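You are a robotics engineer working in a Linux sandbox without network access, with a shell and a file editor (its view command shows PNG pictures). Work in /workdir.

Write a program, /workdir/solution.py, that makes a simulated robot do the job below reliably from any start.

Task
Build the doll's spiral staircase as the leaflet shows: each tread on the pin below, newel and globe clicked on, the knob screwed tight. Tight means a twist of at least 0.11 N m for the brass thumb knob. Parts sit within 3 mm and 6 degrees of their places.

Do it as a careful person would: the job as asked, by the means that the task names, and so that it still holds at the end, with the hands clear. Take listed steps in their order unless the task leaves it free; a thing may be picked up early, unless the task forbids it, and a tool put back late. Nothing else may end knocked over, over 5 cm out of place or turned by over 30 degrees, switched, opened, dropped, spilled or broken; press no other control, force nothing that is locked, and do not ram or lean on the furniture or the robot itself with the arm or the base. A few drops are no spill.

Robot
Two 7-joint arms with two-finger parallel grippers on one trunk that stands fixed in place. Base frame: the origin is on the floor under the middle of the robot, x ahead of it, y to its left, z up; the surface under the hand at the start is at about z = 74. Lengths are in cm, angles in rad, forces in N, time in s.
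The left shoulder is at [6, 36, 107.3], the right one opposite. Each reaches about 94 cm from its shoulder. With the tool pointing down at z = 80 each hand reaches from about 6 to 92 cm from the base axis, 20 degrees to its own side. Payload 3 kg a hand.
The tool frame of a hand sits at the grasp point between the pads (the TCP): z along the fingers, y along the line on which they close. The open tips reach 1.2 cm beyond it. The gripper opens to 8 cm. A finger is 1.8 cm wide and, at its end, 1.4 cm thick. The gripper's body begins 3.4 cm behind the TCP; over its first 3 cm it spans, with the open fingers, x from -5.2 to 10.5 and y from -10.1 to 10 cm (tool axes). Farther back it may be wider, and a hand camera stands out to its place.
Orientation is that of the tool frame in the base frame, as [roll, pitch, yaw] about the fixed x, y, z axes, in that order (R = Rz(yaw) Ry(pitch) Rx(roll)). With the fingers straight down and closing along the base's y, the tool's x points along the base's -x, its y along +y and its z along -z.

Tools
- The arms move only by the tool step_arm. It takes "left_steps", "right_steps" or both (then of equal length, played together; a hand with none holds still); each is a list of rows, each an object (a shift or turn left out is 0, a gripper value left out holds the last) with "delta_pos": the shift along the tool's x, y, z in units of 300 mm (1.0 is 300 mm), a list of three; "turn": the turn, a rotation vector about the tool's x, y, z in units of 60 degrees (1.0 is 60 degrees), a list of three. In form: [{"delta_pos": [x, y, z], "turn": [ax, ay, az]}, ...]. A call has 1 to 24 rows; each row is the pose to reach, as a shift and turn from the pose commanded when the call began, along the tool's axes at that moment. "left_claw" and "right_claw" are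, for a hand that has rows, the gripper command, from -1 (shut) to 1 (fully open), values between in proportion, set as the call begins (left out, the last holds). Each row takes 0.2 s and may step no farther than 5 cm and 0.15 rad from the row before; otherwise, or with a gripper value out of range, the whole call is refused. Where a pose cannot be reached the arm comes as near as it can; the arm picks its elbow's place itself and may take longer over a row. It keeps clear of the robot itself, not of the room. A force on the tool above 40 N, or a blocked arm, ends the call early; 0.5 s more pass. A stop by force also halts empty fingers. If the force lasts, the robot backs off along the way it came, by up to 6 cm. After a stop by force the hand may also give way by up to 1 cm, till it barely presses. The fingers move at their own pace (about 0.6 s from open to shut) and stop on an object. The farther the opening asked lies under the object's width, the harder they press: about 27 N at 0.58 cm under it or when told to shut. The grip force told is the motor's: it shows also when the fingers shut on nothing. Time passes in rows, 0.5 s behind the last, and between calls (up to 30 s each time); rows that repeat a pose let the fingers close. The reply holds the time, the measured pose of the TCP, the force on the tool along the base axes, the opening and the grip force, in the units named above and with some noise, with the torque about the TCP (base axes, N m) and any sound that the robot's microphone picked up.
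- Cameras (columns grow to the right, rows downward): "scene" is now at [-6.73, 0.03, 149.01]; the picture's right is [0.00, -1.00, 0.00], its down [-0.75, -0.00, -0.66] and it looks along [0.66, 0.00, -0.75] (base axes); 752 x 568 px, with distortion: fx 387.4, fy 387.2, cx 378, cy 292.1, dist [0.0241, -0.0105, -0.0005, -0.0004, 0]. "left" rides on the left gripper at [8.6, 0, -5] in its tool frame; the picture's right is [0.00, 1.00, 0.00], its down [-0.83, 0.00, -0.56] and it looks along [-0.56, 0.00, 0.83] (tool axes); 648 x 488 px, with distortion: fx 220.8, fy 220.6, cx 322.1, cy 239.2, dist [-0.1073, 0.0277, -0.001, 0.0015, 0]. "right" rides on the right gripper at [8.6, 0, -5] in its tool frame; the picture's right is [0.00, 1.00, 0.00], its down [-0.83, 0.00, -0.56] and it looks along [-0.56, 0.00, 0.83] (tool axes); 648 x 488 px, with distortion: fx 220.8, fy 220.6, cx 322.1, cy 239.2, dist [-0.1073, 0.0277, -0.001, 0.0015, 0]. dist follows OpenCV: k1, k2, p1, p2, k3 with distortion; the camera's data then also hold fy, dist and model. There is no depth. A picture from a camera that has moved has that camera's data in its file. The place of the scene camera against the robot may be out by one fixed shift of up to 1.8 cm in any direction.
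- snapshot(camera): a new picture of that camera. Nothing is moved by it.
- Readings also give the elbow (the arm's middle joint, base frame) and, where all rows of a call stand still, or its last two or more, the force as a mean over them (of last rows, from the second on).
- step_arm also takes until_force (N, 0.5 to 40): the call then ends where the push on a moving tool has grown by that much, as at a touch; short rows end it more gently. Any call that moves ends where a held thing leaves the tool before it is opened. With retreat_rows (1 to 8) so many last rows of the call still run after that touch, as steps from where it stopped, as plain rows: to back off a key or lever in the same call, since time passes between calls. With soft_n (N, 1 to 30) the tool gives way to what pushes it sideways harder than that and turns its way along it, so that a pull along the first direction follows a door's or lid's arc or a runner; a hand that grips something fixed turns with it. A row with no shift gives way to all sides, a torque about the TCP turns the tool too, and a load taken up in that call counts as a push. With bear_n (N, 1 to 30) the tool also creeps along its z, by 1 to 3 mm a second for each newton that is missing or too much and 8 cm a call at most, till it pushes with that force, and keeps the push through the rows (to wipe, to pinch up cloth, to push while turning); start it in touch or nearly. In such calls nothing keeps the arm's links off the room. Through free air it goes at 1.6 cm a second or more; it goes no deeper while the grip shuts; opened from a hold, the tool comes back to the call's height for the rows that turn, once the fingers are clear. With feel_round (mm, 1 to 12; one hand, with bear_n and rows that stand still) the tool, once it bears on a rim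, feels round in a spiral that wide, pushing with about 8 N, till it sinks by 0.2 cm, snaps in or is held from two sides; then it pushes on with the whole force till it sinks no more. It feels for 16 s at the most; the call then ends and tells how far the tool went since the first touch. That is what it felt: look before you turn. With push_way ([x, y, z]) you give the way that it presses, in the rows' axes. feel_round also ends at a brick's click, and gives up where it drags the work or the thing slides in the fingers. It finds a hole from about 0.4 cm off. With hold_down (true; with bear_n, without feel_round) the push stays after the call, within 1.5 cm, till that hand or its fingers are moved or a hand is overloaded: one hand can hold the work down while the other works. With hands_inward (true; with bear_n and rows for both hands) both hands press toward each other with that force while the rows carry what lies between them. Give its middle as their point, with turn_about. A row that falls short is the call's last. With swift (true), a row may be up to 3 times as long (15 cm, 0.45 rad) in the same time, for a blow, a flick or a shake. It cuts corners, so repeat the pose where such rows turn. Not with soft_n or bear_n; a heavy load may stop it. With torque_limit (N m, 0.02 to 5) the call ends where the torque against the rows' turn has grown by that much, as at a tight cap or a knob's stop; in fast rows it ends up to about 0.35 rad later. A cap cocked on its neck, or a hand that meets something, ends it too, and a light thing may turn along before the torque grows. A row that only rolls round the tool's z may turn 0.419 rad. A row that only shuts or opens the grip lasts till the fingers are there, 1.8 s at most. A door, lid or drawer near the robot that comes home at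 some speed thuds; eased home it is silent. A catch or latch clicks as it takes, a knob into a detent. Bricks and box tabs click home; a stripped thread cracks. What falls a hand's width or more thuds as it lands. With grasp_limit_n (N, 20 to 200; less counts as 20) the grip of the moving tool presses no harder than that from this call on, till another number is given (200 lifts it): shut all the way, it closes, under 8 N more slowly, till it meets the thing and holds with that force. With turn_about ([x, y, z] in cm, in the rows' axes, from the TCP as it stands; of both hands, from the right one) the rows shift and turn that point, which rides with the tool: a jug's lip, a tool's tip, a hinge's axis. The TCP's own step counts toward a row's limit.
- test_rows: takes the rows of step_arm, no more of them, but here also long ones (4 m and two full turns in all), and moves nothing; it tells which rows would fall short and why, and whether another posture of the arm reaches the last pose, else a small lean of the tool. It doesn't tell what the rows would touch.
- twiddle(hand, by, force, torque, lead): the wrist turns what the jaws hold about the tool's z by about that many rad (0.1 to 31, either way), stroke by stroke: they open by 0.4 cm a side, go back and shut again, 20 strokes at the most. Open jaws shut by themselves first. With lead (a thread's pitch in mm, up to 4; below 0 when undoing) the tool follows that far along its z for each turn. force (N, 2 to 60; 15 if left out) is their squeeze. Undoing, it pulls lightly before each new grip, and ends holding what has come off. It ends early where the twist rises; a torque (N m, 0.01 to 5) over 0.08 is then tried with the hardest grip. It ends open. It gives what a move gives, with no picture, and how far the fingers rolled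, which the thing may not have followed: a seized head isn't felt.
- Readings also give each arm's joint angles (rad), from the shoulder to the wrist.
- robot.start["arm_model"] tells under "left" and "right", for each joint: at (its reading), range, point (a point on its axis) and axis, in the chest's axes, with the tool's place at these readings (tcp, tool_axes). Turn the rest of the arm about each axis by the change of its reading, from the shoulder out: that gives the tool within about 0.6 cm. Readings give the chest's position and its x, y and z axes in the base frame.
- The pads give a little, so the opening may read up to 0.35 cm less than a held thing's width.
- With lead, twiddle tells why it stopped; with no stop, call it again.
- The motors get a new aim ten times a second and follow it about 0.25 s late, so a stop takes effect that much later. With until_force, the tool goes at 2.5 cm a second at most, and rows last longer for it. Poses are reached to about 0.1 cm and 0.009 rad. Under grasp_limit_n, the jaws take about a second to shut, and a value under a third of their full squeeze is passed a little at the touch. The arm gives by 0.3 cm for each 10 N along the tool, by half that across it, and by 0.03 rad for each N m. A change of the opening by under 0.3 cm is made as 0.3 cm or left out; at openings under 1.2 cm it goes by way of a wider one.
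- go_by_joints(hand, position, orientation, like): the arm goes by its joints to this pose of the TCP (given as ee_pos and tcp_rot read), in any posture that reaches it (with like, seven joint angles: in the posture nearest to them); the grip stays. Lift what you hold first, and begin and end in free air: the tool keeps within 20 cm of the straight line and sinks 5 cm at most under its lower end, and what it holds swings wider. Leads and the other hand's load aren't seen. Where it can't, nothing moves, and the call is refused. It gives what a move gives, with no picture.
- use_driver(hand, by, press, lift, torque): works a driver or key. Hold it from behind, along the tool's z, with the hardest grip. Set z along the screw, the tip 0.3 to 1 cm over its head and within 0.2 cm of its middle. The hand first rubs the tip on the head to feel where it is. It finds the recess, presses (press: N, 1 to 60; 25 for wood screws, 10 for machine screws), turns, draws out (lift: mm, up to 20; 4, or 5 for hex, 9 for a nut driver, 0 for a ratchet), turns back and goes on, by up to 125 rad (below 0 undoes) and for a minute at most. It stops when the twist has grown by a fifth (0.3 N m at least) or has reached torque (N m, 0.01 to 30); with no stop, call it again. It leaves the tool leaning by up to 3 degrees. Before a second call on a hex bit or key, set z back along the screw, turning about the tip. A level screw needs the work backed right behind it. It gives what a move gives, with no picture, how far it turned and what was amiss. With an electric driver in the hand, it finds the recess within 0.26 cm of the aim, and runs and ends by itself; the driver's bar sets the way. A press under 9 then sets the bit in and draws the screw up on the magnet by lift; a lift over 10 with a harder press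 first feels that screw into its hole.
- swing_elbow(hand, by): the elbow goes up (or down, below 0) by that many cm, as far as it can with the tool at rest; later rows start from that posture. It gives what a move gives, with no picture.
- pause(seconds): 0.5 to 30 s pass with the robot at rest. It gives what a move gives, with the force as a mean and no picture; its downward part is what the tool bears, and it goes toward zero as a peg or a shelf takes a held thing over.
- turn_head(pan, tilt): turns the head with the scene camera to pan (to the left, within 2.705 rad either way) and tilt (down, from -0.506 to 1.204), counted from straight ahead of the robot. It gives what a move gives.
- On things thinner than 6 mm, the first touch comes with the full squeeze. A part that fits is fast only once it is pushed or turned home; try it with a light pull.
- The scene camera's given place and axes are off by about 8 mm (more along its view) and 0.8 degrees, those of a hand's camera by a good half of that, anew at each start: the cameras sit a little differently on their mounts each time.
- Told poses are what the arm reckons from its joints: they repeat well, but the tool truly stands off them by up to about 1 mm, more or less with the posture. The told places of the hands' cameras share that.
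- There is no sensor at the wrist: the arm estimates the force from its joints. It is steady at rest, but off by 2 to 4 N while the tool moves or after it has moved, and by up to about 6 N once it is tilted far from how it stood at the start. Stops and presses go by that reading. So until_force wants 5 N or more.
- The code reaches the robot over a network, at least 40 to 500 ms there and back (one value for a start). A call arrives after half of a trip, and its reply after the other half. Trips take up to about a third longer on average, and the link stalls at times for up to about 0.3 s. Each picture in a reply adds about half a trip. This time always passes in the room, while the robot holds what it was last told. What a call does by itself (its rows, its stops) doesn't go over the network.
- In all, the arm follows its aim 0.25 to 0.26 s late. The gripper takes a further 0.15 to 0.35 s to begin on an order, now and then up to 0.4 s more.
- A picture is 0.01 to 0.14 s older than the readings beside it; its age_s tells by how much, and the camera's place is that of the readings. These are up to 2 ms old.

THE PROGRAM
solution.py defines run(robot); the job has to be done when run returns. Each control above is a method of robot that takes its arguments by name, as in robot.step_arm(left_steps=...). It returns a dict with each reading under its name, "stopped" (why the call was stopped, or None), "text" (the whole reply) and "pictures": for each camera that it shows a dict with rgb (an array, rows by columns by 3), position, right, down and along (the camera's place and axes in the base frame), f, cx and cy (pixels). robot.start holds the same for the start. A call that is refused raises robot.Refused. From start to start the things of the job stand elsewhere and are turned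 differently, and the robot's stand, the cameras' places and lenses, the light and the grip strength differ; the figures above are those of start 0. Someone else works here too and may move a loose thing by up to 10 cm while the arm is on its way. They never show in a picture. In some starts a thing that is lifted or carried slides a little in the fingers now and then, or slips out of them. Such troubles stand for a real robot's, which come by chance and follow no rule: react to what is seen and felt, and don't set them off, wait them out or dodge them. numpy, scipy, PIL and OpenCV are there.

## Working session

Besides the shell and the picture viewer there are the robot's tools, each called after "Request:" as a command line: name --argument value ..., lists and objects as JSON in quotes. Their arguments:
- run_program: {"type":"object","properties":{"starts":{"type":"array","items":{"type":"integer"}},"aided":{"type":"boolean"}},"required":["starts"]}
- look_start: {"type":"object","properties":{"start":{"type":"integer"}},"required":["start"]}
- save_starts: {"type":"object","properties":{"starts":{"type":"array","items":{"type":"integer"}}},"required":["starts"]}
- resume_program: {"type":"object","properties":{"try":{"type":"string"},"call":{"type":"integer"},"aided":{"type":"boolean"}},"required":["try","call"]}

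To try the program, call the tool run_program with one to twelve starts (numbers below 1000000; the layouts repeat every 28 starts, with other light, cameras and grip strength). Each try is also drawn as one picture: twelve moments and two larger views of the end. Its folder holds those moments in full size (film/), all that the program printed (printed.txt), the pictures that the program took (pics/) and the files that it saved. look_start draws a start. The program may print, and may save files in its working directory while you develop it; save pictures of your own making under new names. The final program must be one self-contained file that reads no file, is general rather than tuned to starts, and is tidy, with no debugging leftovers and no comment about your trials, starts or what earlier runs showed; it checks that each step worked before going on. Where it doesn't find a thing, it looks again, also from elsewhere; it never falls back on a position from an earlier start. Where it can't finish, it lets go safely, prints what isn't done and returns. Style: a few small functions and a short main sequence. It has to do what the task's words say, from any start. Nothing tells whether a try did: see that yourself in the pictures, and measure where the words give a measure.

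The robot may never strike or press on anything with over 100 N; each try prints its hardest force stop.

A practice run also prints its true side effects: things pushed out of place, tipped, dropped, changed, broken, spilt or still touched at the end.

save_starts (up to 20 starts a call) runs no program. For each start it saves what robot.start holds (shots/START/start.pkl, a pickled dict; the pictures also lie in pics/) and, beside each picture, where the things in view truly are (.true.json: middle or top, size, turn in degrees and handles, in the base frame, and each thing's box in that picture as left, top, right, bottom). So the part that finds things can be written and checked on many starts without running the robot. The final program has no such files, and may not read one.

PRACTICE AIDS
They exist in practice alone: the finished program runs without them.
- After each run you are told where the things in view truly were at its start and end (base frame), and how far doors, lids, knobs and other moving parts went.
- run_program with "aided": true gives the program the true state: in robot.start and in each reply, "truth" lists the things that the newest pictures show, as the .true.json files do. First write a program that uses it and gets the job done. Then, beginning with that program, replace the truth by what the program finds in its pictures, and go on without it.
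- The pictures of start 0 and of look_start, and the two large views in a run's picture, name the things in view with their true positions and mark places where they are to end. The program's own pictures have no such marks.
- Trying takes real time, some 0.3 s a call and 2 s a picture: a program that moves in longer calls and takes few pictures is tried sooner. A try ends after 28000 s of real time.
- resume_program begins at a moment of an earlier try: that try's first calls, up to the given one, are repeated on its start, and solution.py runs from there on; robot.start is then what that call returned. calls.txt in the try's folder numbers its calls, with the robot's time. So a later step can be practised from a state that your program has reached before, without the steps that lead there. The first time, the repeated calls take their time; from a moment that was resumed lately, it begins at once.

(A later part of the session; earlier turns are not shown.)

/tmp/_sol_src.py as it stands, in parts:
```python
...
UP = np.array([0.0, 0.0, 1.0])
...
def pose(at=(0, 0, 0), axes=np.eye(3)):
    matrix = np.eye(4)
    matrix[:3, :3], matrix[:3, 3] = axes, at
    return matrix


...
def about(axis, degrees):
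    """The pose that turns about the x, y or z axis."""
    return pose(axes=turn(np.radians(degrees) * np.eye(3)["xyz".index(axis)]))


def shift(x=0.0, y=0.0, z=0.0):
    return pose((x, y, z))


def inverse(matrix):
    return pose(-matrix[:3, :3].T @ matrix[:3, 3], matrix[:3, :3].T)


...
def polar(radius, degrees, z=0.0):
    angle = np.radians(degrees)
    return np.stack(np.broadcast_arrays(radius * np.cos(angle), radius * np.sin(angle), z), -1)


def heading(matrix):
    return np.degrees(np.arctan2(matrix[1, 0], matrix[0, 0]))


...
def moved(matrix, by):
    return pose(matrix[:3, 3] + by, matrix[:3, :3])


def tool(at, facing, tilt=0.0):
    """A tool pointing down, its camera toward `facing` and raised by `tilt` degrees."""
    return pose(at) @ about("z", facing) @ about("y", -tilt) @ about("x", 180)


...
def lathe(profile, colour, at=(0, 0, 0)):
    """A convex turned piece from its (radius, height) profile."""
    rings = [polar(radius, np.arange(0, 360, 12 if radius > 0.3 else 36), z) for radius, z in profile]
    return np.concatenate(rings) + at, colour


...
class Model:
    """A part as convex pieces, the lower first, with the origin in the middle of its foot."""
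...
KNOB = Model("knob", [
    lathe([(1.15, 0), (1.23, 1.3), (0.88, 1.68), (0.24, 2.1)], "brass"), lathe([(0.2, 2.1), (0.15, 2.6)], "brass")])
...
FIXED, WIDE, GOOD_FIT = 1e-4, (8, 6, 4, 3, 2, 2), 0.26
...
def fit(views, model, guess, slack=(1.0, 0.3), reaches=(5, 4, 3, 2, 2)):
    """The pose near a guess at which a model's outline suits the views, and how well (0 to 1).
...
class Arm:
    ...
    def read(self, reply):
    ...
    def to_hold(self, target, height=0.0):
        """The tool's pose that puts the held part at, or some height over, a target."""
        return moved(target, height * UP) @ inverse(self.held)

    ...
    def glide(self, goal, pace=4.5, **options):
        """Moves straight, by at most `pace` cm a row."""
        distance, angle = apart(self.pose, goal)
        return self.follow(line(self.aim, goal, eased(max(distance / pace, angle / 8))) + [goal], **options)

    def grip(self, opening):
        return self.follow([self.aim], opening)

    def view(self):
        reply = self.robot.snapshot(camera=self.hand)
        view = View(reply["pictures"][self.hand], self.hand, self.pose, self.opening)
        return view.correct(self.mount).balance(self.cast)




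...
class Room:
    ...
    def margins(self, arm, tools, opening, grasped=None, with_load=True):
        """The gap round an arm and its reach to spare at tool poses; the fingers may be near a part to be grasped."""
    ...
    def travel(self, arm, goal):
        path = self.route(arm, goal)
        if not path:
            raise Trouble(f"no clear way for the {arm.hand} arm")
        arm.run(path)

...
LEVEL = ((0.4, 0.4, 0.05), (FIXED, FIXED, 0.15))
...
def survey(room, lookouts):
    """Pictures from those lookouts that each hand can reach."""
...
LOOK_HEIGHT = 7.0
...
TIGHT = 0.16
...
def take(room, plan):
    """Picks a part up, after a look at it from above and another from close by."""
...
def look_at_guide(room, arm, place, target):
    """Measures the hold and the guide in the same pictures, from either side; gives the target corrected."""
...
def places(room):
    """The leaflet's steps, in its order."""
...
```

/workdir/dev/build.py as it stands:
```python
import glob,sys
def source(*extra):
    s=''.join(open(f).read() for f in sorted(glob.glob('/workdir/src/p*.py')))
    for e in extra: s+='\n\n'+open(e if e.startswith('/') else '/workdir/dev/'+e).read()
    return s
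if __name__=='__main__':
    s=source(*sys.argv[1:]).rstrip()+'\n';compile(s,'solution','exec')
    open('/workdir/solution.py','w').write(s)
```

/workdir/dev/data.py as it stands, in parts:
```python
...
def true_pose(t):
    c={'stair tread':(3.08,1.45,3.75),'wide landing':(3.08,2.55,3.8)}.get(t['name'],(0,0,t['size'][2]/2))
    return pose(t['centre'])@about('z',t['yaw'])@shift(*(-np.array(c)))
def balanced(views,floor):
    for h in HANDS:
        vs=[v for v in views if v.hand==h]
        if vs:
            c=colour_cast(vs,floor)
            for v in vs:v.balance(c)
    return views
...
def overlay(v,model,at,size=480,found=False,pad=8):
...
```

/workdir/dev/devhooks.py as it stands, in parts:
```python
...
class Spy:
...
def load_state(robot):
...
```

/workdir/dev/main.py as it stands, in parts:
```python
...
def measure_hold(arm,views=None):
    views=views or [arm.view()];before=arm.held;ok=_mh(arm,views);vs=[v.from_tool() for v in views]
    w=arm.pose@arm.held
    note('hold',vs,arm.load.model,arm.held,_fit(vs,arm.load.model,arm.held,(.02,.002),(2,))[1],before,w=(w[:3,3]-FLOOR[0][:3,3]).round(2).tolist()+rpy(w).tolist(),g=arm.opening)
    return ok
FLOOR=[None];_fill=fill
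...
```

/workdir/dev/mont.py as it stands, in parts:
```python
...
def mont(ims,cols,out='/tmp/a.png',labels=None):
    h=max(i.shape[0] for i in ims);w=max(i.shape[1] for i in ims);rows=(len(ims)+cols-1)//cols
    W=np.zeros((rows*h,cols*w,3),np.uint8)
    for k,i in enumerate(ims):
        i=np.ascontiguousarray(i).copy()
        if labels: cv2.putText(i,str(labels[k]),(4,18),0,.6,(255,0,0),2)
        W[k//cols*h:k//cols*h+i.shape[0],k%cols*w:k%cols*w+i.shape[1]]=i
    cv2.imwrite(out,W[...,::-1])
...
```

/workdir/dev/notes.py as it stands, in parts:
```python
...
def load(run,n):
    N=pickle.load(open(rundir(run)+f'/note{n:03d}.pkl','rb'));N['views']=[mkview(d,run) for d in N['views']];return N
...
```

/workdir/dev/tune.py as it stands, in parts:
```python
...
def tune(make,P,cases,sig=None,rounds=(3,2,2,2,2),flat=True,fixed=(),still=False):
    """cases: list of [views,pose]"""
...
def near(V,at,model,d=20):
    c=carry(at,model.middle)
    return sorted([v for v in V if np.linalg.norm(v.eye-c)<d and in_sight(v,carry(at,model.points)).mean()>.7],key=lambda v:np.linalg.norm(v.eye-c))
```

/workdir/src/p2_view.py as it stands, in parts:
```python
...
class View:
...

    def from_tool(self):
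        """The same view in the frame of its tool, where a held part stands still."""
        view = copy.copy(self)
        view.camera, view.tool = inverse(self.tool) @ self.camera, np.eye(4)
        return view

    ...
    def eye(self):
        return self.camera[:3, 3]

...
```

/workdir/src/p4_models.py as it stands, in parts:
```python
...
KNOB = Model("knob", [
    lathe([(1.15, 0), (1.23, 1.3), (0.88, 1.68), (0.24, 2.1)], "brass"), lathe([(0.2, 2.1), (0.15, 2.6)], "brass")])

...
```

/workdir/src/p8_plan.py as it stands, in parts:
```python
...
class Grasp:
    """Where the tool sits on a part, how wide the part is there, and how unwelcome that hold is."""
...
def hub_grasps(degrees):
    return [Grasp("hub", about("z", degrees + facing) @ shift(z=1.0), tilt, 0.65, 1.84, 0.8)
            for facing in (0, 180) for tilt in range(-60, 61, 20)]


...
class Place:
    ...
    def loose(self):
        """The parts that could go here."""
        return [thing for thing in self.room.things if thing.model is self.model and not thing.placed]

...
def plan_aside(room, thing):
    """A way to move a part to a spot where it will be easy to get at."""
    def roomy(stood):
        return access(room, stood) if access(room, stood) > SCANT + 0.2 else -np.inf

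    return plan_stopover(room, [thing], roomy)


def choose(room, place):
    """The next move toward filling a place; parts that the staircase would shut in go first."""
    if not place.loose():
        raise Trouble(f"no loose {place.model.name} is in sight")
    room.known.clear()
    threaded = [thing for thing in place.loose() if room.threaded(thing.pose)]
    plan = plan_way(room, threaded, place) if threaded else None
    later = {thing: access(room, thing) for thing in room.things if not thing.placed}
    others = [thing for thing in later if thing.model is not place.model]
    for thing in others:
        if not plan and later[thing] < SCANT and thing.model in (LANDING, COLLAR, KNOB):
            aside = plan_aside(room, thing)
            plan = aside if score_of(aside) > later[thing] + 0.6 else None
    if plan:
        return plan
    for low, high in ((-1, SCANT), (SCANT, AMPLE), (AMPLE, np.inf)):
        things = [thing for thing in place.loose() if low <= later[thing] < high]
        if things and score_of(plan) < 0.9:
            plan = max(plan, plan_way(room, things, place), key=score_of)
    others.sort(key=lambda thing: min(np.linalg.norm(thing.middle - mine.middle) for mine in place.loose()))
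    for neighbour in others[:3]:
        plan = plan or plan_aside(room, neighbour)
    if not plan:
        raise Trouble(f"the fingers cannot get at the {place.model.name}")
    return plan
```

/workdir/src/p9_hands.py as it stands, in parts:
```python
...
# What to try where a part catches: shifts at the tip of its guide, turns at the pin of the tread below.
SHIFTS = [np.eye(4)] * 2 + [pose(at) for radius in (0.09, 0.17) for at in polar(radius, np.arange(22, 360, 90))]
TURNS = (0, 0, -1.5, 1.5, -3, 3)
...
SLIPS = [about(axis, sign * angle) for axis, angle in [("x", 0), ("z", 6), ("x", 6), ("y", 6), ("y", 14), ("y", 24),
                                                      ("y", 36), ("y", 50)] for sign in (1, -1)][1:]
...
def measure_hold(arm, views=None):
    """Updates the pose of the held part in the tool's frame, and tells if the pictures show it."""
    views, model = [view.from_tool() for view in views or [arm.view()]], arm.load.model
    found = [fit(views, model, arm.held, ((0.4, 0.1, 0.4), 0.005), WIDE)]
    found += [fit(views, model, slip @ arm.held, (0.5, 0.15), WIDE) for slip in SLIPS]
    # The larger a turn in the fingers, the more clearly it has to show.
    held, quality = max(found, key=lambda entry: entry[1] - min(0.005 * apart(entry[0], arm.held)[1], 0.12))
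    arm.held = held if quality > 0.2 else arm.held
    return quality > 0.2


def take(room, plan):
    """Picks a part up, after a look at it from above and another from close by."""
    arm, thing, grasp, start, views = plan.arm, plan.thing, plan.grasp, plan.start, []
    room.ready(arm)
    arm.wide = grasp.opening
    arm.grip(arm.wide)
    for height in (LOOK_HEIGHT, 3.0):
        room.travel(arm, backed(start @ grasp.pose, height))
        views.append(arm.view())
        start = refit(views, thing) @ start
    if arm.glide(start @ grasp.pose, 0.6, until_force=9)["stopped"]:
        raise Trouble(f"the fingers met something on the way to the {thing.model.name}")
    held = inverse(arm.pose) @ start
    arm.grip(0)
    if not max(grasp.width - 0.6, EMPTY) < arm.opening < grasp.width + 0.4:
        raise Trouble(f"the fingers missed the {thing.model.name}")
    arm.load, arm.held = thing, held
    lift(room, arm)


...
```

```bash
cd /workdir; python - <<'E'
def sub(f,a,b,n=1):
    s=open(f).read();assert a in s,(f,a);open(f,'w').write(s.replace(a,b))
f='src/p8_plan.py'
sub(f,'''    return [Grasp("hub", about("z", degrees + facing) @ shift(z=1.0), tilt, 0.65, 1.84, 0.8)
            for facing in (0, 180) for tilt in range(-60, 61, 20)]
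''','''    square = [Grasp("hub", about("z", degrees + facing) @ shift(z=1.1), tilt, 0.6, 1.84, 0.8)
              for facing in (0, 180) for tilt in range(-60, 61, 20)]
    return square + [Grasp("hub", about("z", degrees + facing) @ shift(z=1.35), tilt, 0.6, 1.84, 1.2)
                     for facing in (-35, 35, 145, 215) for tilt in (-25, 0, 25)]
''')
sub(f,'''    others.sort(key=lambda thing: min(np.linalg.norm(thing.middle - mine.middle) for mine in place.loose()))
    for neighbour in others[:3]:
        plan = plan or plan_aside(room, neighbour)
''','''    nearness = {thing: min(np.linalg.norm(thing.middle - mine.middle) for mine in place.loose()) for thing in others}
    for neighbour in sorted(others, key=nearness.get):
        if not plan and nearness[neighbour] < 12:
            plan = plan_aside(room, neighbour)
''')
E
cat > /tmp/x.py <<'E'
def tk(robot):
    robot.snapshot(camera='scene')
    print('   truth',[t for t in robot.last.get('truth') or [] if 'knob' in t['name']])
def run(robot):
    robot=Spy(robot);room,more=load_state(robot);FLOOR[0]=room.floor
    place=list(places(room))[-1];plan=place.plan(place.loose());arm=plan.arm;print(arm.hand,plan.grasp.tilt,plan.score)
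    take(room,plan)
    target=look_at_guide(room,arm,place,plan.target)
    room.travel(arm,arm.to_hold(target,place.rise+1.2))
    for dx in (0.5,0.2,0.0):
        arm.glide(arm.to_hold(target@shift(x=dx),place.rise+.5),.6)
        arm.glide(arm.to_hold(target@shift(x=dx),-.15),.25,until_force=6);measure_hold(arm);tk(robot)
        if dx: arm.glide(moved(arm.pose,1.2*UP),.6);measure_hold(arm)
    for by in (6.28,12.5,25,25):
        r=arm.read(robot.twiddle(hand=arm.hand,by=by,torque=TIGHT,lead=1.0)) if arm.load is None or not setattr(arm,'load',None) else None
        print([l for l in r['text'].split('\n') if not l.startswith(('left_','right_','chest','head '))],{k:v for k,v in r.items() if k.startswith(arm.hand) and 'joint' not in k});tk(robot)
    arm.glide(moved(arm.pose,5*UP),1.0);arm.view()
E
python dev/build.py devhooks.py main.py /tmp/x.py
```

```text
(no output)
```

Request:
resume_program --try "018_start0" --call 51 --aided true

```text
start 0: the program ran to its end; ended at 173 s after 42 calls; force stops 0; side effects: none; picture: runs/023_start0/film.png
truly, at the start (base frame, cm): stair tread middle [48.5, 18.1, 78.7], turned -17.0 degrees; stair tread middle [62.2, -34.1, 78.7], turned -79.0 degrees; stair tread middle [49.1, 31.5, 78.7], turned -83.0 degrees; stair tread middle [48.8, -27.2, 78.7], turned 23.0 degrees; stair tread middle [59.2, 20.9, 78.7], turned -105.0 degrees; stair tread middle [58.3, -14.0, 78.7], turned -63.0 degrees; stair tread middle [58.6, 40.5, 78.7], turned 178.0 degrees; stair tread middle [44.2, -38.3, 78.5], turned 64.0 degrees; stair tread middle [68.8, 18.2, 78.7], turned 16.0 degrees; stair tread middle [69.3, -14.6, 78.7], turned 71.0 degrees; stair tread middle [70.9, 32.4, 78.7], turned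 60.0 degrees; wide landing middle [71.6, -33.2, 78.7], turned -109.0 degrees; wooden collar middle [53.3, 4.2, 75.9], turned -150.0 degrees; tiny bay topiary middle [59.3, -24.0, 77.4], turned -22.0 degrees; brass thumb knob middle [59.1, 33.1, 76.2], turned 56.0 degrees; newel post middle [48.8, 1.4, 78.4], turned -90.0 degrees
truly, at the end (base frame, cm): stair tread middle [48.5, 18.1, 78.7], turned -17.0 degrees; stair tread middle [62.2, -34.1, 78.7], turned -79.0 degrees; stair tread middle [49.1, 31.5, 78.7], turned -83.0 degrees; stair tread middle [48.8, -27.2, 78.7], turned 23.0 degrees; stair tread middle [59.2, 20.9, 78.7], turned -105.0 degrees; stair tread middle [58.3, -14.0, 78.7], turned -63.0 degrees; stair tread middle [58.6, 40.5, 78.7], turned 178.0 degrees; stair tread middle [44.2, -38.3, 78.5], turned 64.0 degrees; stair tread middle [68.8, 18.2, 78.7], turned 16.0 degrees; stair tread middle [69.3, -14.6, 78.7], turned 71.0 degrees; stair tread middle [70.9, 32.4, 78.7], turned 60.0 degrees; wide landing middle [71.6, -33.2, 78.7], turned -109.0 degrees; wooden collar middle [53.3, 4.2, 75.9], turned -150.0 degrees; tiny bay topiary middle [59.3, -24.0, 77.4], turned -22.0 degrees; brass thumb knob middle [67.8, -4.0, 77.5], turned -114.0 degrees; newel post middle [48.8, 1.4, 78.4], turned -90.0 degrees
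rass thumb knob', 'centre': [66.7, 2.3, 99.9], 'size': [2.5, 2.5, 2.6], 'yaw': 17.0, 'tilt': 3, 'foot_top_z': [98.5, 101.2]}]
   STOP 84 twiddle the grip shut on nothing
   SOUND 84 ['heard: thud']
['time_s: 163.6', 'heard: thud', 'fingers rolled: 1.571', 'strokes: 2', 'stopped: the grip shut on nothing'] {'left_ee_pos': [66.6, 2.2, 100.34], 'left_tcp_rot': [-3.106, -0.014, 2.105], 'left_force': [1.2, 0.7, -0.1], 'left_mean force': [1.2, 0.71, -0.12], 'left_wrist_torque': [-0.18, 0.13, -0.13], 'left_grip_width': 0.0, 'left_grasp_force': 15.7, 'left_elbow': [27.3, 26.79, 130.29]}
   truth [{'name': 'brass thumb knob', 'centre': [67.8, -4.0, 77.5], 'size': [2.5, 2.5, 2.6], 'yaw': -114.0, 'tilt': 90, 'foot_top_z': [76.1, 79.0]}]
   STOP 86 twiddle the jaws are shut, and hold nothing
['time_s: 165.8', 'fingers rolled: 0.0', 'strokes: 0', 'stopped: the jaws are shut, and hold nothing'] {'left_ee_pos': [66.61, 2.2, 100.34], 'left_tcp_rot': [-3.106, -0.014, 2.105], 'left_force': [1.2, 0.8, -0.1], 'left_mean force': [1.2, 0.72, -0.1], 'left_wrist_torque': [-0.18, 0.13, -0.12], 'left_grip_width': 0.0, 'left_grasp_force': 16.1, 'left_elbow': [27.3, 26.79, 130.29]}
   truth [{'name': 'brass thumb knob', 'centre': [67.8, -4.0, 77.5], 'size': [2.5, 2.5, 2.6], 'yaw': -114.0, 'tilt': 90, 'foot_top_z': [76.1, 79.0]}]
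   STOP 88 twiddle the jaws are shut, and hold nothing
['time_s: 168.0', 'fingers rolled: 0.0', 'strokes: 0', 'stopped: the jaws are shut, and hold nothing'] {'left_ee_pos': [66.61, 2.2, 100.34], 'left_tcp_rot': [-3.106, -0.014, 2.105], 'left_force': [1.2, 0.7, -0.1], 'left_mean force': [1.17, 0.71, -0.09], 'left_wrist_torque': [-0.17, 0.12, -0.12], 'left_grip_width': 0.0, 'left_grasp_force': 15.9, 'left_elbow': [27.3, 26.79, 130.29]}
   truth [{'name': 'brass thumb knob', 'centre': [67.8, -4.0, 77.5], 'size': [2.5, 2.5, 2.6], 'yaw': -114.0, 'tilt': 90, 'foot_top_z': [76.1, 79.0]}]
   STOP 90 twiddle the jaws are shut, and hold nothing
['time_s: 170.2', 'fingers rolled: 0.0', 'strokes: 0', 'stopped: the jaws are shut, and hold nothing'] {'left_ee_pos': [66.6, 2.2, 100.34], 'left_tcp_rot': [-3.106, -0.014, 2.105], 'left_force': [1.2, 0.7, -0.1], 'left_mean force': [1.18, 0.73, -0.09], 'left_wrist_torque': [-0.17, 0.13, -0.12], 'left_grip_width': 0.0, 'left_grasp_force': 15.4, 'left_elbow': [27.3, 26.79, 130.29]}
   truth [{'name': 'brass thumb knob', 'centre': [67.8, -4.0, 77.5], 'size': [2.5, 2.5, 2.6], 'yaw': -114.0, 'tilt': 90, 'foot_top_z': [76.1, 79.0]}]
```

```bash
cd /workdir; cat $(ls -d runs/* | tail -1)/printed.txt | cut -c1-900 | head -30
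```

```text
left 0 2.2824814473277932
[1] c56 refit knob at [59.16 33.07 74.94] [-0.   0.   9.9] d [ 0.04 -0.02 -0.01] [-0. -0. -0.] q 0.45
[2] c58 refit knob at [59.11 33.01 74.98] [-0.   0.   9.9] d [-0.05 -0.06  0.04] [-0. -0.  0.] q 0.33
[3] c66 hold knob d [-0.37  0.05  0.15] [-1.2  0.4  0.3] q 0.55 w [-1.0, 2.37, 22.91, -1.0, -0.8, 29.4] g 2.38
[4] c66 look_at_guide rod tip at [66.29  2.06 98.69] [-0. -0.  0.] d [ 0.02  0.08 -0.01] [-0. -0. -0.] q 0.81
   STOP 69 step_arm stopped in row 10 (left 
[5] c70 hold knob d [-0. -0. -0.] [-0.  0.  0.] q 0.53 w [1.38, 0.35, 21.89, -0.2, -0.0, 29.9] g 2.38
   truth [{'name': 'brass thumb knob', 'centre': [67.2, 2.6, 99.7], 'size': [2.5, 2.5, 2.6], 'yaw': 17.0, 'tilt': 1, 'foot_top_z': [98.4, 101.1]}]
[6] c73 hold knob d [ 0.02  0.   -0.01] [-0. -0. -0.] q 0.54 w [1.32, 0.35, 23.15, -0.2, -0.0, 29.9] g 2.38
   STOP 75 step_arm stopped in row 10 (left 
[7] c76 hold knob d [-0.01 -0.01  0.  ] [-0.  0.  0.] q 0.53 w [0.93, 0.15, 22.06, 0.3, -0.1, 29.9] g 2.39
   truth [{'name': 'brass thumb knob', 'centre': [66.8, 2.4, 99.9], 'size': [2.5, 2.5, 2.6], 'yaw': 17.0, 'tilt': 2, 'foot_top_z': [98.5, 101.2]}]
[8] c79 hold knob d [ 0.05 -0.01 -0.02] [ 0.4  1.6 -0.2] q 0.52 w [0.94, 0.13, 23.29, 1.5, -1.2, 30.1] g 2.39
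   STOP 81 step_arm stopped in row 7 (left h
[9] c82 hold knob d [-0.12 -0.01  0.07] [ 0.4 -2.5  0.1] q 0.50 w [0.74, 0.01, 22.02, -0.8, 2.2, 30.0] g 2.39
   truth [{'name': 'brass thumb knob', 'centre': [66.7, 2.3, 99.9], 'size': [2.5, 2.5, 2.6], 'yaw': 17.0, 'tilt': 3, 'foot_top_z': [98.5, 101.2]}]
   STOP 84 twiddle the grip shut on nothing
   SOUND 84 ['heard: thud']
['time_s: 163.6', 'heard: thud', 'fingers rolled: 1.571', 'strokes: 2', 'stopped: the grip shut on nothing'] {'left_ee_pos': [66.6, 2.2, 100.34], 'left_tcp_rot': [-3.106, -0.014, 2.105], 'left_force': [1.2, 0.7, -0.1], 'left_mean force': [1.2, 0.71, -0.12], 'left_wrist_torque': [-0.18, 0.13, -0.13], 'left_grip_width': 0.0, 'left_grasp_force': 15.7, 'left_elbow': [27.3, 26.79, 130.29]}
   truth [{'name': 'brass thumb knob', 'centre': [67.8, -4.0, 77.5], 'size': [2.5, 2.5, 2.6], 'yaw': -114.0, 'tilt': 90, 'foot_top_z': [76.1, 79.0]}]
   STOP 86 twiddle the jaws are shut, and hold nothing
['time_s: 165.8', 'fingers rolled: 0.0', 'strokes: 0', 'stopped: the jaws are shut, and hold nothing'] {'left_ee_pos': [66.61, 2.2, 100.34], 'left_tcp_rot': [-3.106, -0.014, 2.105], 'left_force': [1.2, 0.8, -0.1], 'left_mean force': [1.2, 0.72, -0.1], 'left_wrist_torque': [-0.18, 0.13, -0.12], 'left_grip_width': 0.0, 'left_grasp_force': 16.1, 'left_elbow': [27.3, 26.79, 130.29]}
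   truth [{'name': 'brass thumb knob', 'centre': [67.8, -4.0, 77.5], 'size': [2.5, 2.5, 2.6], 'yaw': -114.0, 'tilt': 90, 'foot_top_z': [76.1, 79.0]}]
   STOP 88 twiddle the jaws are shut, and hold nothing
['time_s: 168.0', 'fingers rolled: 0.0', 'strokes: 0', 'stopped: the jaws are shut, and hold nothing'] {'left_ee_pos': [66.61, 2.2, 100.34], 'left_tcp_rot': [-3.106, -0.014, 2.105], 'left_force': [1.2, 0.7, -0.1], 'left_mean force': [1.17, 0.71, -0.09], 'left_wrist_torque': [-0.17, 0.12, -0.12], 'left_grip_width': 0.0, 'left_grasp_force': 15.9, 'left_elbow': [27.3, 26.79, 130.29]}
   truth [{'name': 'brass thumb knob', 'centre': [67.8, -4.0, 77.5], 'size': [2.5, 2.5, 2.6], 'yaw': -114.0, 'tilt': 90, 'foot_top_z': [76.1, 79.0]}]
   STOP 90 twiddle the jaws are shut, and hold nothing
['time_s: 170.2', 'fingers rolled: 0.0', 'strokes: 0', 'stopped: the jaws are shut, and hold nothing'] {'left_ee_pos': [66.6, 2.2, 100.34], 'left_tcp_rot': [-3.106, -0.014, 2.105], 'left_force': [1.2, 0.7, -0.1], 'left_mean force': [1.18, 0.73, -0.09], 'left_wrist_torque': [-0.17, 0.13, -0.12], 'left_grip_width': 0.0, 'left_grasp_force': 15.4, 'left_elbow': [27.3, 26.79, 130.29]}
   truth [{'name': 'brass thumb knob', 'centre': [67.8, -4.0, 77.5], 'size': [2.5, 2.5, 2.6], 'yaw': -114.0, 'tilt': 90, 'foot_top_z': [76.1, 79.0]}]
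```

```bash
cd /workdir; python dev/notes.py 023 -w 1 2 3 5 7 9; cat runs/023_start0/calls.txt | tail -42 | cut -c1-70 | awk 'NR%4==0'
```

```text
55 105.2 s step_arm
59 109.5 s step_arm
63 119.8 s step_arm
67 126.0 s step_arm
71 130.4 s snapshot
75 136.4 s step_arm
79 138.7 s snapshot
83 142.7 s snapshot
87 165.9 s snapshot
91 170.3 s snapshot
```

View /tmp/a.png

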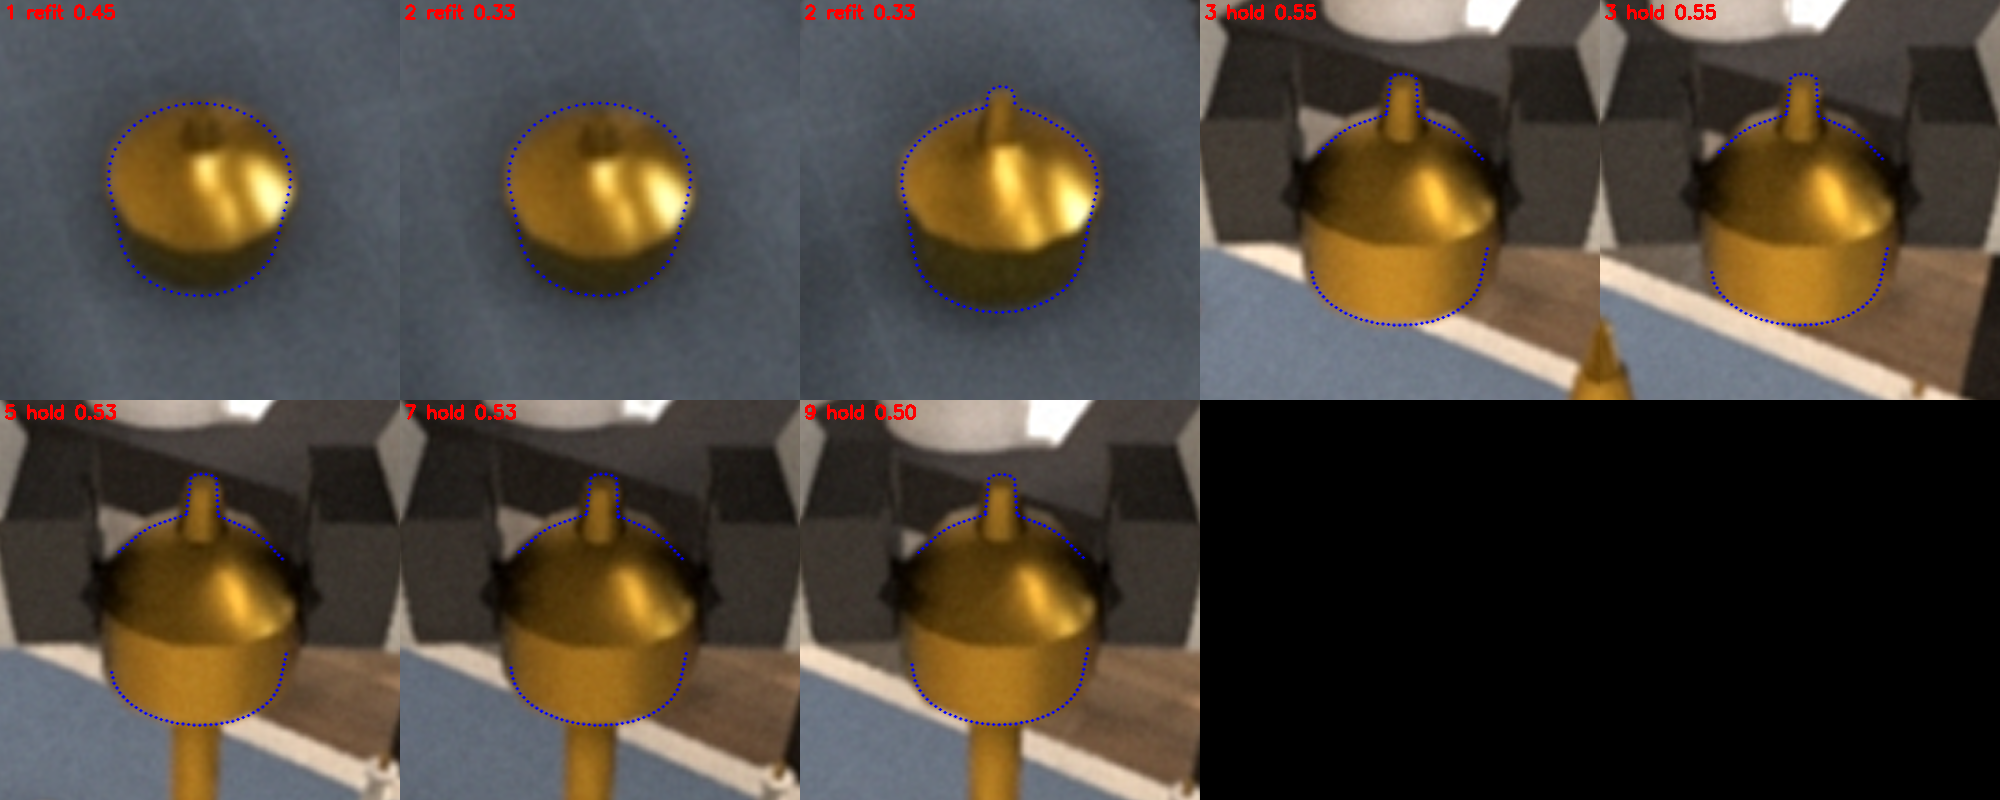

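```bash
cd /workdir; cat > /tmp/tn.py <<'E'
import sys;sys.path.insert(0,'/workdir/dev')
from tune import *
import notes
def make(r0,r1,z1,r2,z2,r3,z3,r4,r5,z5):
    return Model('knob',[lathe([(r0,0),(r1,z1),(r2,z2),(r3,z3)],'brass'),lathe([(r4,z3),(r5,z5)],'brass')])
P=dict(r0=1.22,r1=1.23,z1=1.25,r2=.88,z2=1.72,r3=.3,z3=2.0,r4=.2,r5=.15,z5=2.6)
N2=notes.load('023',2);N3=notes.load('023',3);at=N2['at'];print(at[:3,3]);at[2,3]=75.03
H=[]
for v in N3['views']+notes.load('023',5)['views']:
    T=N2['at']@inverse(N3['guess']);v.camera=T@v.camera;v.tool=T;H.append(v)
cases=[[N2['views']+H,at]]
for s in (3,5,17):
    views,floor,T,_=survey(f'/workdir/runs/008_start{s}');balanced(views,floor)
    for t in T:
        if t['name']=='brass thumb knob' and t['tilt']==0:
            a=true_pose(t);V=near(views,a,KNOB,30)[:5]
            if len(V)>=3: cases.append([V,fit(V,KNOB,a,LEVEL)[0]])
print(len(cases));P=tune(make,P,cases,sig=dict(r0=.02,r1=.02,z5=.02));print([c[1][:3,3] for c in cases])
mont([overlay(v,make(**P),cases[0][1],400,pad=14) for v in cases[0][0]],5)
E
python /tmp/tn.py
```

```text
[59.11  33.008 74.977]
3Traceback (most recent call last):
  File "/tmp/tn.py", line 18, in <module>
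    print(len(cases));P=tune(make,P,cases,sig=dict(r0=.02,r1=.02,z5=.02));print([c[1][:3,3] for c in cases])
                        ~~~~^^^^^^^^^^^^^^^^^^^^^^^^^^^^^^^^^^^^^^^^^^^^^
  File "/workdir/dev/tune.py", line 13, in tune
    w.pieces=[(np.concatenate([c]+[(d.pieces[i][0]-c)*1e4 for d in ds],1),col) for i,(c,col) in enumerate(m.pieces)]
                                    ~~~~~~~~~~~~~~^~
ValueError: operands could not be broadcast together with shapes (120,3) (100,3) 
```

View /tmp/a.png

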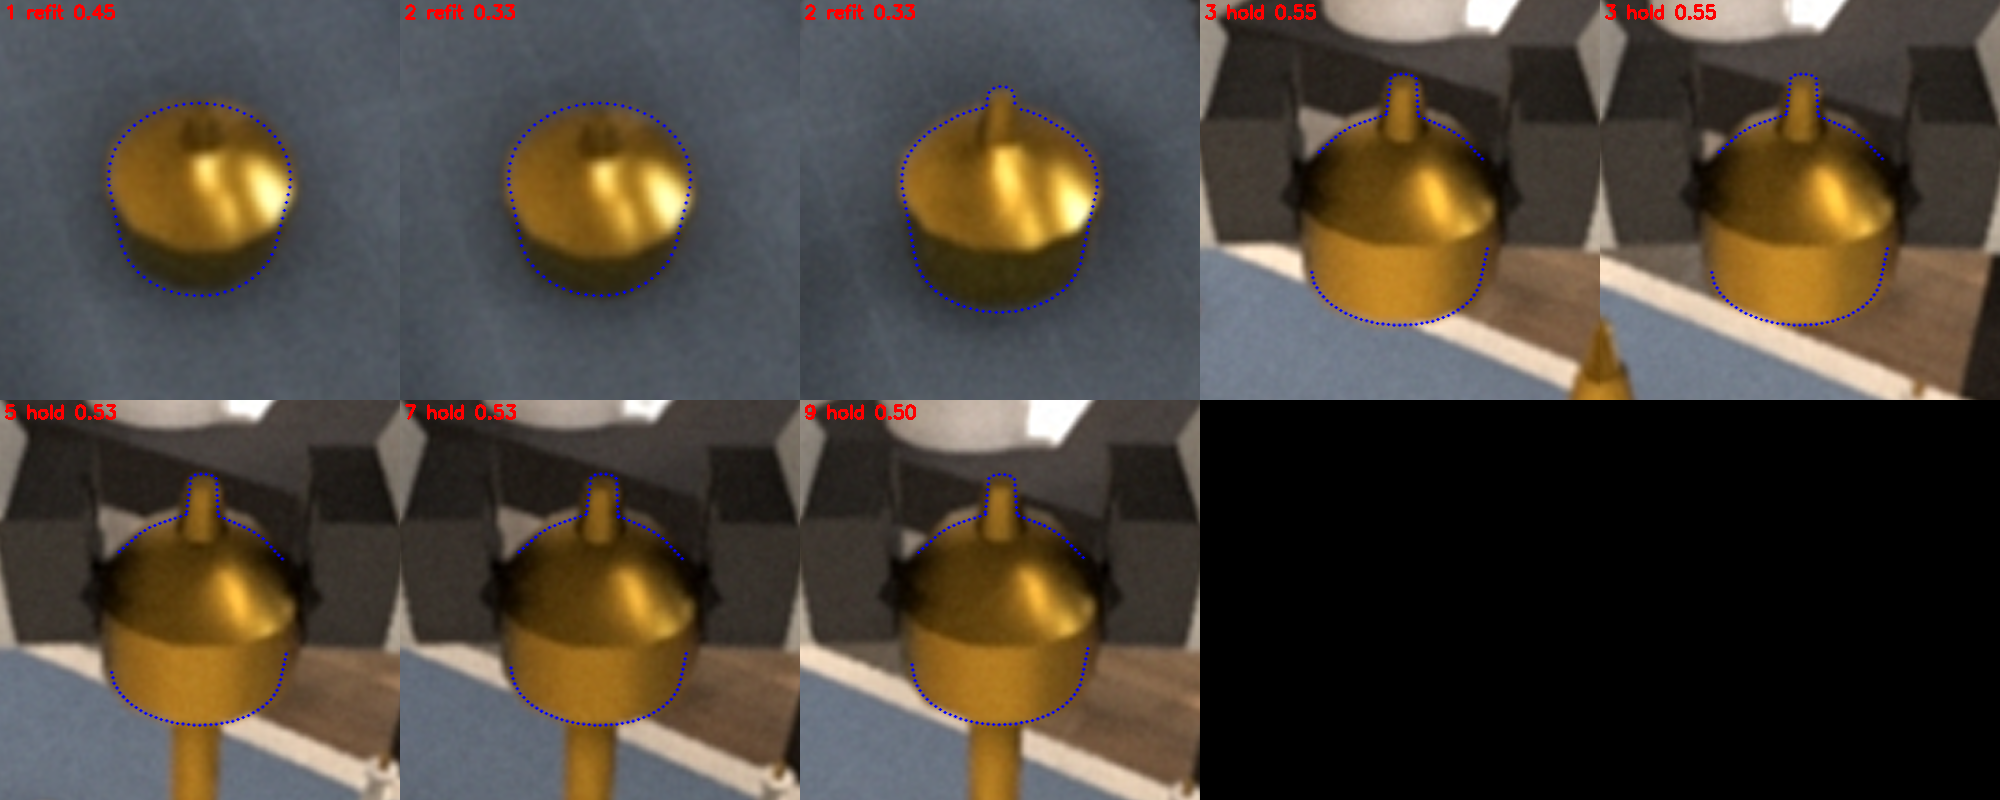

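```bash
cd /workdir; sed -i 's/r3=.3,/r3=.45,/; s/(r3,z3)\],/(max(r3,.31),z3)],/' /tmp/tn.py; python /tmp/tn.py
```

```text
[59.11  33.008 74.977]
3
rms 0.31303357844444546 q 0.5614923392198218 938
r0=1.175±0.011  r1=1.212±0.009  z1=1.154±0.039  r2=0.887±0.051  z2=1.515±0.042  r3=0.355±0.087  z3=1.867±0.059  r4=0.284±0.030  r5=0.077±0.028  z5=2.597±0.020
[array([59.085, 32.993, 75.218]), array([42.965, 15.565, 75.163]), array([47.649, -9.185, 74.231])]
```

View /tmp/a.png

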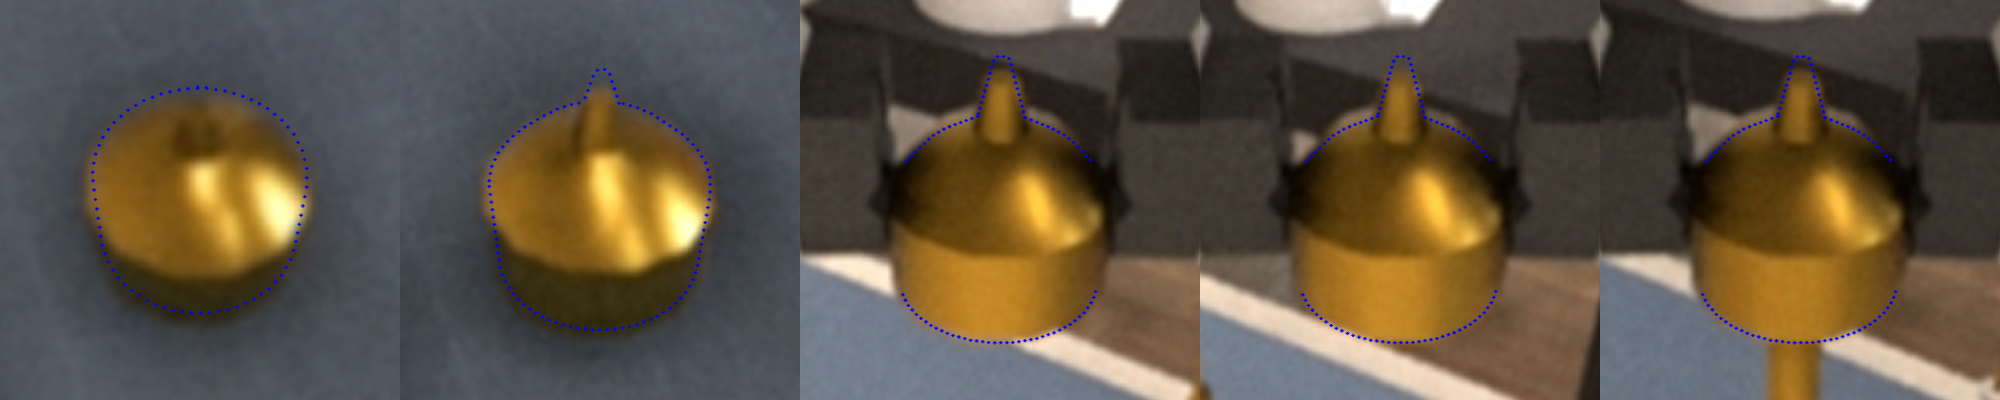

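```bash
cd /workdir; python - <<'E'
def sub(f,a,b,n=1):
    s=open(f).read();assert a in s,(f,a);open(f,'w').write(s.replace(a,b))
sub('src/p4_models.py','lathe([(1.15, 0), (1.23, 1.3), (0.88, 1.68), (0.24, 2.1)], "brass"), lathe([(0.2, 2.1), (0.15, 2.6)], "brass")])','lathe([(1.19, 0), (1.22, 1.3), (0.88, 1.68), (0.35, 2.02)], "brass"), lathe([(0.22, 2.02), (0.13, 2.6)], "brass")])')
sub('src/p2_view.py','''    def from_tool(self):
        """The same view in the frame of its tool, where a held part stands still."""
        view = copy.copy(self)
        view.camera, view.tool = inverse(self.tool) @ self.camera, np.eye(4)
''','''    def from_tool(self, frame=np.eye(4)):
        """The same view in a frame that rides on its tool, where a held part stands still."""
        view = copy.copy(self)
        view.camera, view.tool = inverse(self.tool @ frame) @ self.camera, inverse(frame)
''')
f='src/p9_hands.py'
sub(f,'''    views, model = [view.from_tool() for view in views or [arm.view()]], arm.load.model
    found = [fit(views, model, arm.held, ((0.4, 0.1, 0.4), 0.005), WIDE)]
    found += [fit(views, model, slip @ arm.held, (0.5, 0.15), WIDE) for slip in SLIPS]
''','''    views, model, found = views or [arm.view()], arm.load.model, []
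    # One camera cannot tell how far off a small round part is; such a part is taken to slide along its axis.
    play = (0.01, 0.1, 0.4) if model.round else 0.45
    for guess, twist in [(arm.held, 0.005)] + [(slip @ arm.held, 0.15) for slip in SLIPS]:
        at, quality = fit([view.from_tool(guess) for view in views], model, np.eye(4), (play, twist), WIDE)
        found.append((guess @ at, quality))
''')
sub(f,'''def take(room, plan):
    """Picks a part up, after a look at it from above and another from close by."""
    arm, thing, grasp, start, views = plan.arm, plan.thing, plan.grasp, plan.start, []
''','''def side_look(room, arm, thing, facing):
    """A picture of a part from as nearly square to a direction as the hand can get."""
    for height, angle, side in itertools.product((6, 9), (90, 65, 115, 45), (1, -1)):
        goal = tool(thing.middle + height * UP, facing + side * angle)
        route = np.min(room.margins(arm, [goal], arm.opening)) > 1 and room.route(arm, goal)
        if route:
            arm.run(route)
            return [arm.view()]
    return []


def take(room, plan):
    """Picks a part up, after looks at it from above and from close by."""
    arm, thing, grasp, start = plan.arm, plan.thing, plan.grasp, plan.start
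''')
sub(f,'''    arm.grip(arm.wide)
    for height in (LOOK_HEIGHT, 3.0):''','''    arm.grip(arm.wide)
    views = side_look(room, arm, thing, heading(start @ grasp.pose)) if thing.model.round else []
    for height in (LOOK_HEIGHT, 3.0):''')
sub(f,'for radius in (0.09, 0.17) for at in polar(radius, np.arange(22, 360, 90))]','for radius in (0.1, 0.2) for at in polar(radius, np.arange(0, 360, 90))]')
E
python - <<'E'
s=open('/tmp/x.py').read()
s=s.replace('for dx in (0.5,0.2,0.0):','for dx in (0.0,0.3,0.15,0.0001):').replace('if dx: arm','if dx!=0.0001: arm').replace('arm.glide(arm.to_hold(target@shift(x=dx),-.15),.25,until_force=6);measure_hold(arm);tk(robot)','arm.glide(arm.to_hold(target@shift(x=dx),-.15),.25,until_force=6);measure_hold(arm);print(arm.pose[:3,3],arm.force)\n        if dx<.1: tk(robot)')
open('/tmp/x.py','w').write(s)
E
python dev/build.py devhooks.py main.py /tmp/x.py
```

```text
(no output)
```

Request:
resume_program --try "018_start0" --call 51 --aided true

```text
start 0: the program ran to its end; ended at 187 s after 47 calls; force stops 0; side effects: none; picture: runs/024_start0/film.png
truly, at the start (base frame, cm): stair tread middle [48.5, 18.1, 78.7], turned -17.0 degrees; stair tread middle [62.2, -34.1, 78.7], turned -79.0 degrees; stair tread middle [49.1, 31.5, 78.7], turned -83.0 degrees; stair tread middle [48.8, -27.2, 78.7], turned 23.0 degrees; stair tread middle [59.2, 20.9, 78.7], turned -105.0 degrees; stair tread middle [58.3, -14.0, 78.7], turned -63.0 degrees; stair tread middle [58.6, 40.5, 78.7], turned 178.0 degrees; stair tread middle [44.2, -38.3, 78.5], turned 64.0 degrees; stair tread middle [68.8, 18.2, 78.7], turned 16.0 degrees; stair tread middle [69.3, -14.6, 78.7], turned 71.0 degrees; stair tread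 middle [70.9, 32.4, 78.7], turned 60.0 degrees; wide landing middle [71.6, -33.2, 78.7], turned -109.0 degrees; wooden collar middle [53.3, 4.2, 75.9], turned -150.0 degrees; tiny bay topiary middle [59.3, -24.0, 77.4], turned -22.0 degrees; brass thumb knob middle [59.1, 33.1, 76.2], turned 56.0 degrees; newel post middle [48.8, 1.4, 78.4], turned -90.0 degrees
truly, at the end (base frame, cm): stair tread middle [48.5, 18.1, 78.7], turned -17.0 degrees; stair tread middle [62.2, -34.1, 78.7], turned -79.0 degrees; stair tread middle [49.1, 31.5, 78.7], turned -83.0 degrees; stair tread middle [48.8, -27.2, 78.7], turned 23.0 degrees; stair tread middle [59.2, 20.9, 78.7], turned -105.0 degrees; stair tread middle [58.3, -14.0, 78.7], turned -63.0 degrees; stair tread middle [58.6, 40.5, 78.7], turned 178.0 degrees; stair tread middle [44.2, -38.3, 78.5], turned 64.0 degrees; stair tread middle [68.8, 18.2, 78.7], turned 16.0 degrees; stair tread middle [69.3, -14.6, 78.7], turned 71.0 degrees; stair tread middle [70.9, 32.4, 78.7], turned 60.0 degrees; wide landing middle [71.6, -33.2, 78.7], turned -109.0 degrees; wooden collar middle [53.3, 4.2, 75.9], turned -150.0 degrees; tiny bay topiary middle [59.3, -24.0, 77.4], turned -22.0 degrees; brass thumb knob middle [65.0, 8.6, 77.6], turned -25.0 degrees; newel post middle [48.8, 1.4, 78.4], turned -90.0 degrees
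76] [1.6 0.7 0.9]
   truth [{'name': 'brass thumb knob', 'centre': [66.8, 2.3, 99.9], 'size': [2.5, 2.5, 2.6], 'yaw': 18.0, 'tilt': 0, 'foot_top_z': [98.6, 101.2]}]
   STOP 89 twiddle the grip shut on nothing
   SOUND 89 ['heard: thud']
['time_s: 177.3', 'heard: thud', 'fingers rolled: 1.571', 'strokes: 2', 'stopped: the grip shut on nothing'] {'left_ee_pos': [66.8, 2.29, 100.65], 'left_tcp_rot': [3.1, 0.0, 2.112], 'left_force': [1.5, -0.4, -0.4], 'left_mean force': [1.45, -0.38, -0.45], 'left_wrist_torque': [0.09, 0.11, 0.12], 'left_grip_width': 0.0, 'left_grasp_force': 14.3, 'left_elbow': [27.3, 28.2, 130.79]}
   truth [{'name': 'brass thumb knob', 'centre': [65.0, 8.6, 77.6], 'size': [2.5, 2.5, 2.6], 'yaw': -25.0, 'tilt': 0, 'foot_top_z': [76.3, 78.9]}]
   STOP 91 twiddle the jaws are shut, and hold nothing
['time_s: 179.5', 'fingers rolled: 0.0', 'strokes: 0', 'stopped: the jaws are shut, and hold nothing'] {'left_ee_pos': [66.8, 2.3, 100.65], 'left_tcp_rot': [3.1, 0.0, 2.114], 'left_force': [1.4, -0.4, -0.4], 'left_mean force': [1.47, -0.41, -0.46], 'left_wrist_torque': [0.09, 0.1, 0.12], 'left_grip_width': 0.0, 'left_grasp_force': 13.5, 'left_elbow': [27.3, 28.2, 130.79]}
   truth [{'name': 'brass thumb knob', 'centre': [65.0, 8.6, 77.6], 'size': [2.5, 2.5, 2.6], 'yaw': -25.0, 'tilt': 0, 'foot_top_z': [76.3, 78.9]}]
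   STOP 93 twiddle the jaws are shut, and hold nothing
['time_s: 181.7', 'fingers rolled: 0.0', 'strokes: 0', 'stopped: the jaws are shut, and hold nothing'] {'left_ee_pos': [66.8, 2.29, 100.65], 'left_tcp_rot': [3.1, 0.0, 2.114], 'left_force': [1.4, -0.4, -0.5], 'left_mean force': [1.45, -0.41, -0.45], 'left_wrist_torque': [0.1, 0.09, 0.12], 'left_grip_width': 0.0, 'left_grasp_force': 14.3, 'left_elbow': [27.3, 28.2, 130.79]}
   truth [{'name': 'brass thumb knob', 'centre': [65.0, 8.6, 77.6], 'size': [2.5, 2.5, 2.6], 'yaw': -25.0, 'tilt': 0, 'foot_top_z': [76.3, 78.9]}]
   STOP 95 twiddle the jaws are shut, and hold nothing
['time_s: 183.9', 'fingers rolled: 0.0', 'strokes: 0', 'stopped: the jaws are shut, and hold nothing'] {'left_ee_pos': [66.8, 2.29, 100.65], 'left_tcp_rot': [3.1, 0.0, 2.112], 'left_force': [1.4, -0.4, -0.4], 'left_mean force': [1.44, -0.41, -0.45], 'left_wrist_torque': [0.09, 0.1, 0.13], 'left_grip_width': 0.0, 'left_grasp_force': 14.0, 'left_elbow': [27.3, 28.2, 130.79]}
   truth [{'name': 'brass thumb knob', 'centre': [65.0, 8.6, 77.6], 'size': [2.5, 2.5, 2.6], 'yaw': -25.0, 'tilt': 0, 'foot_top_z': [76.3, 78.9]}]
```

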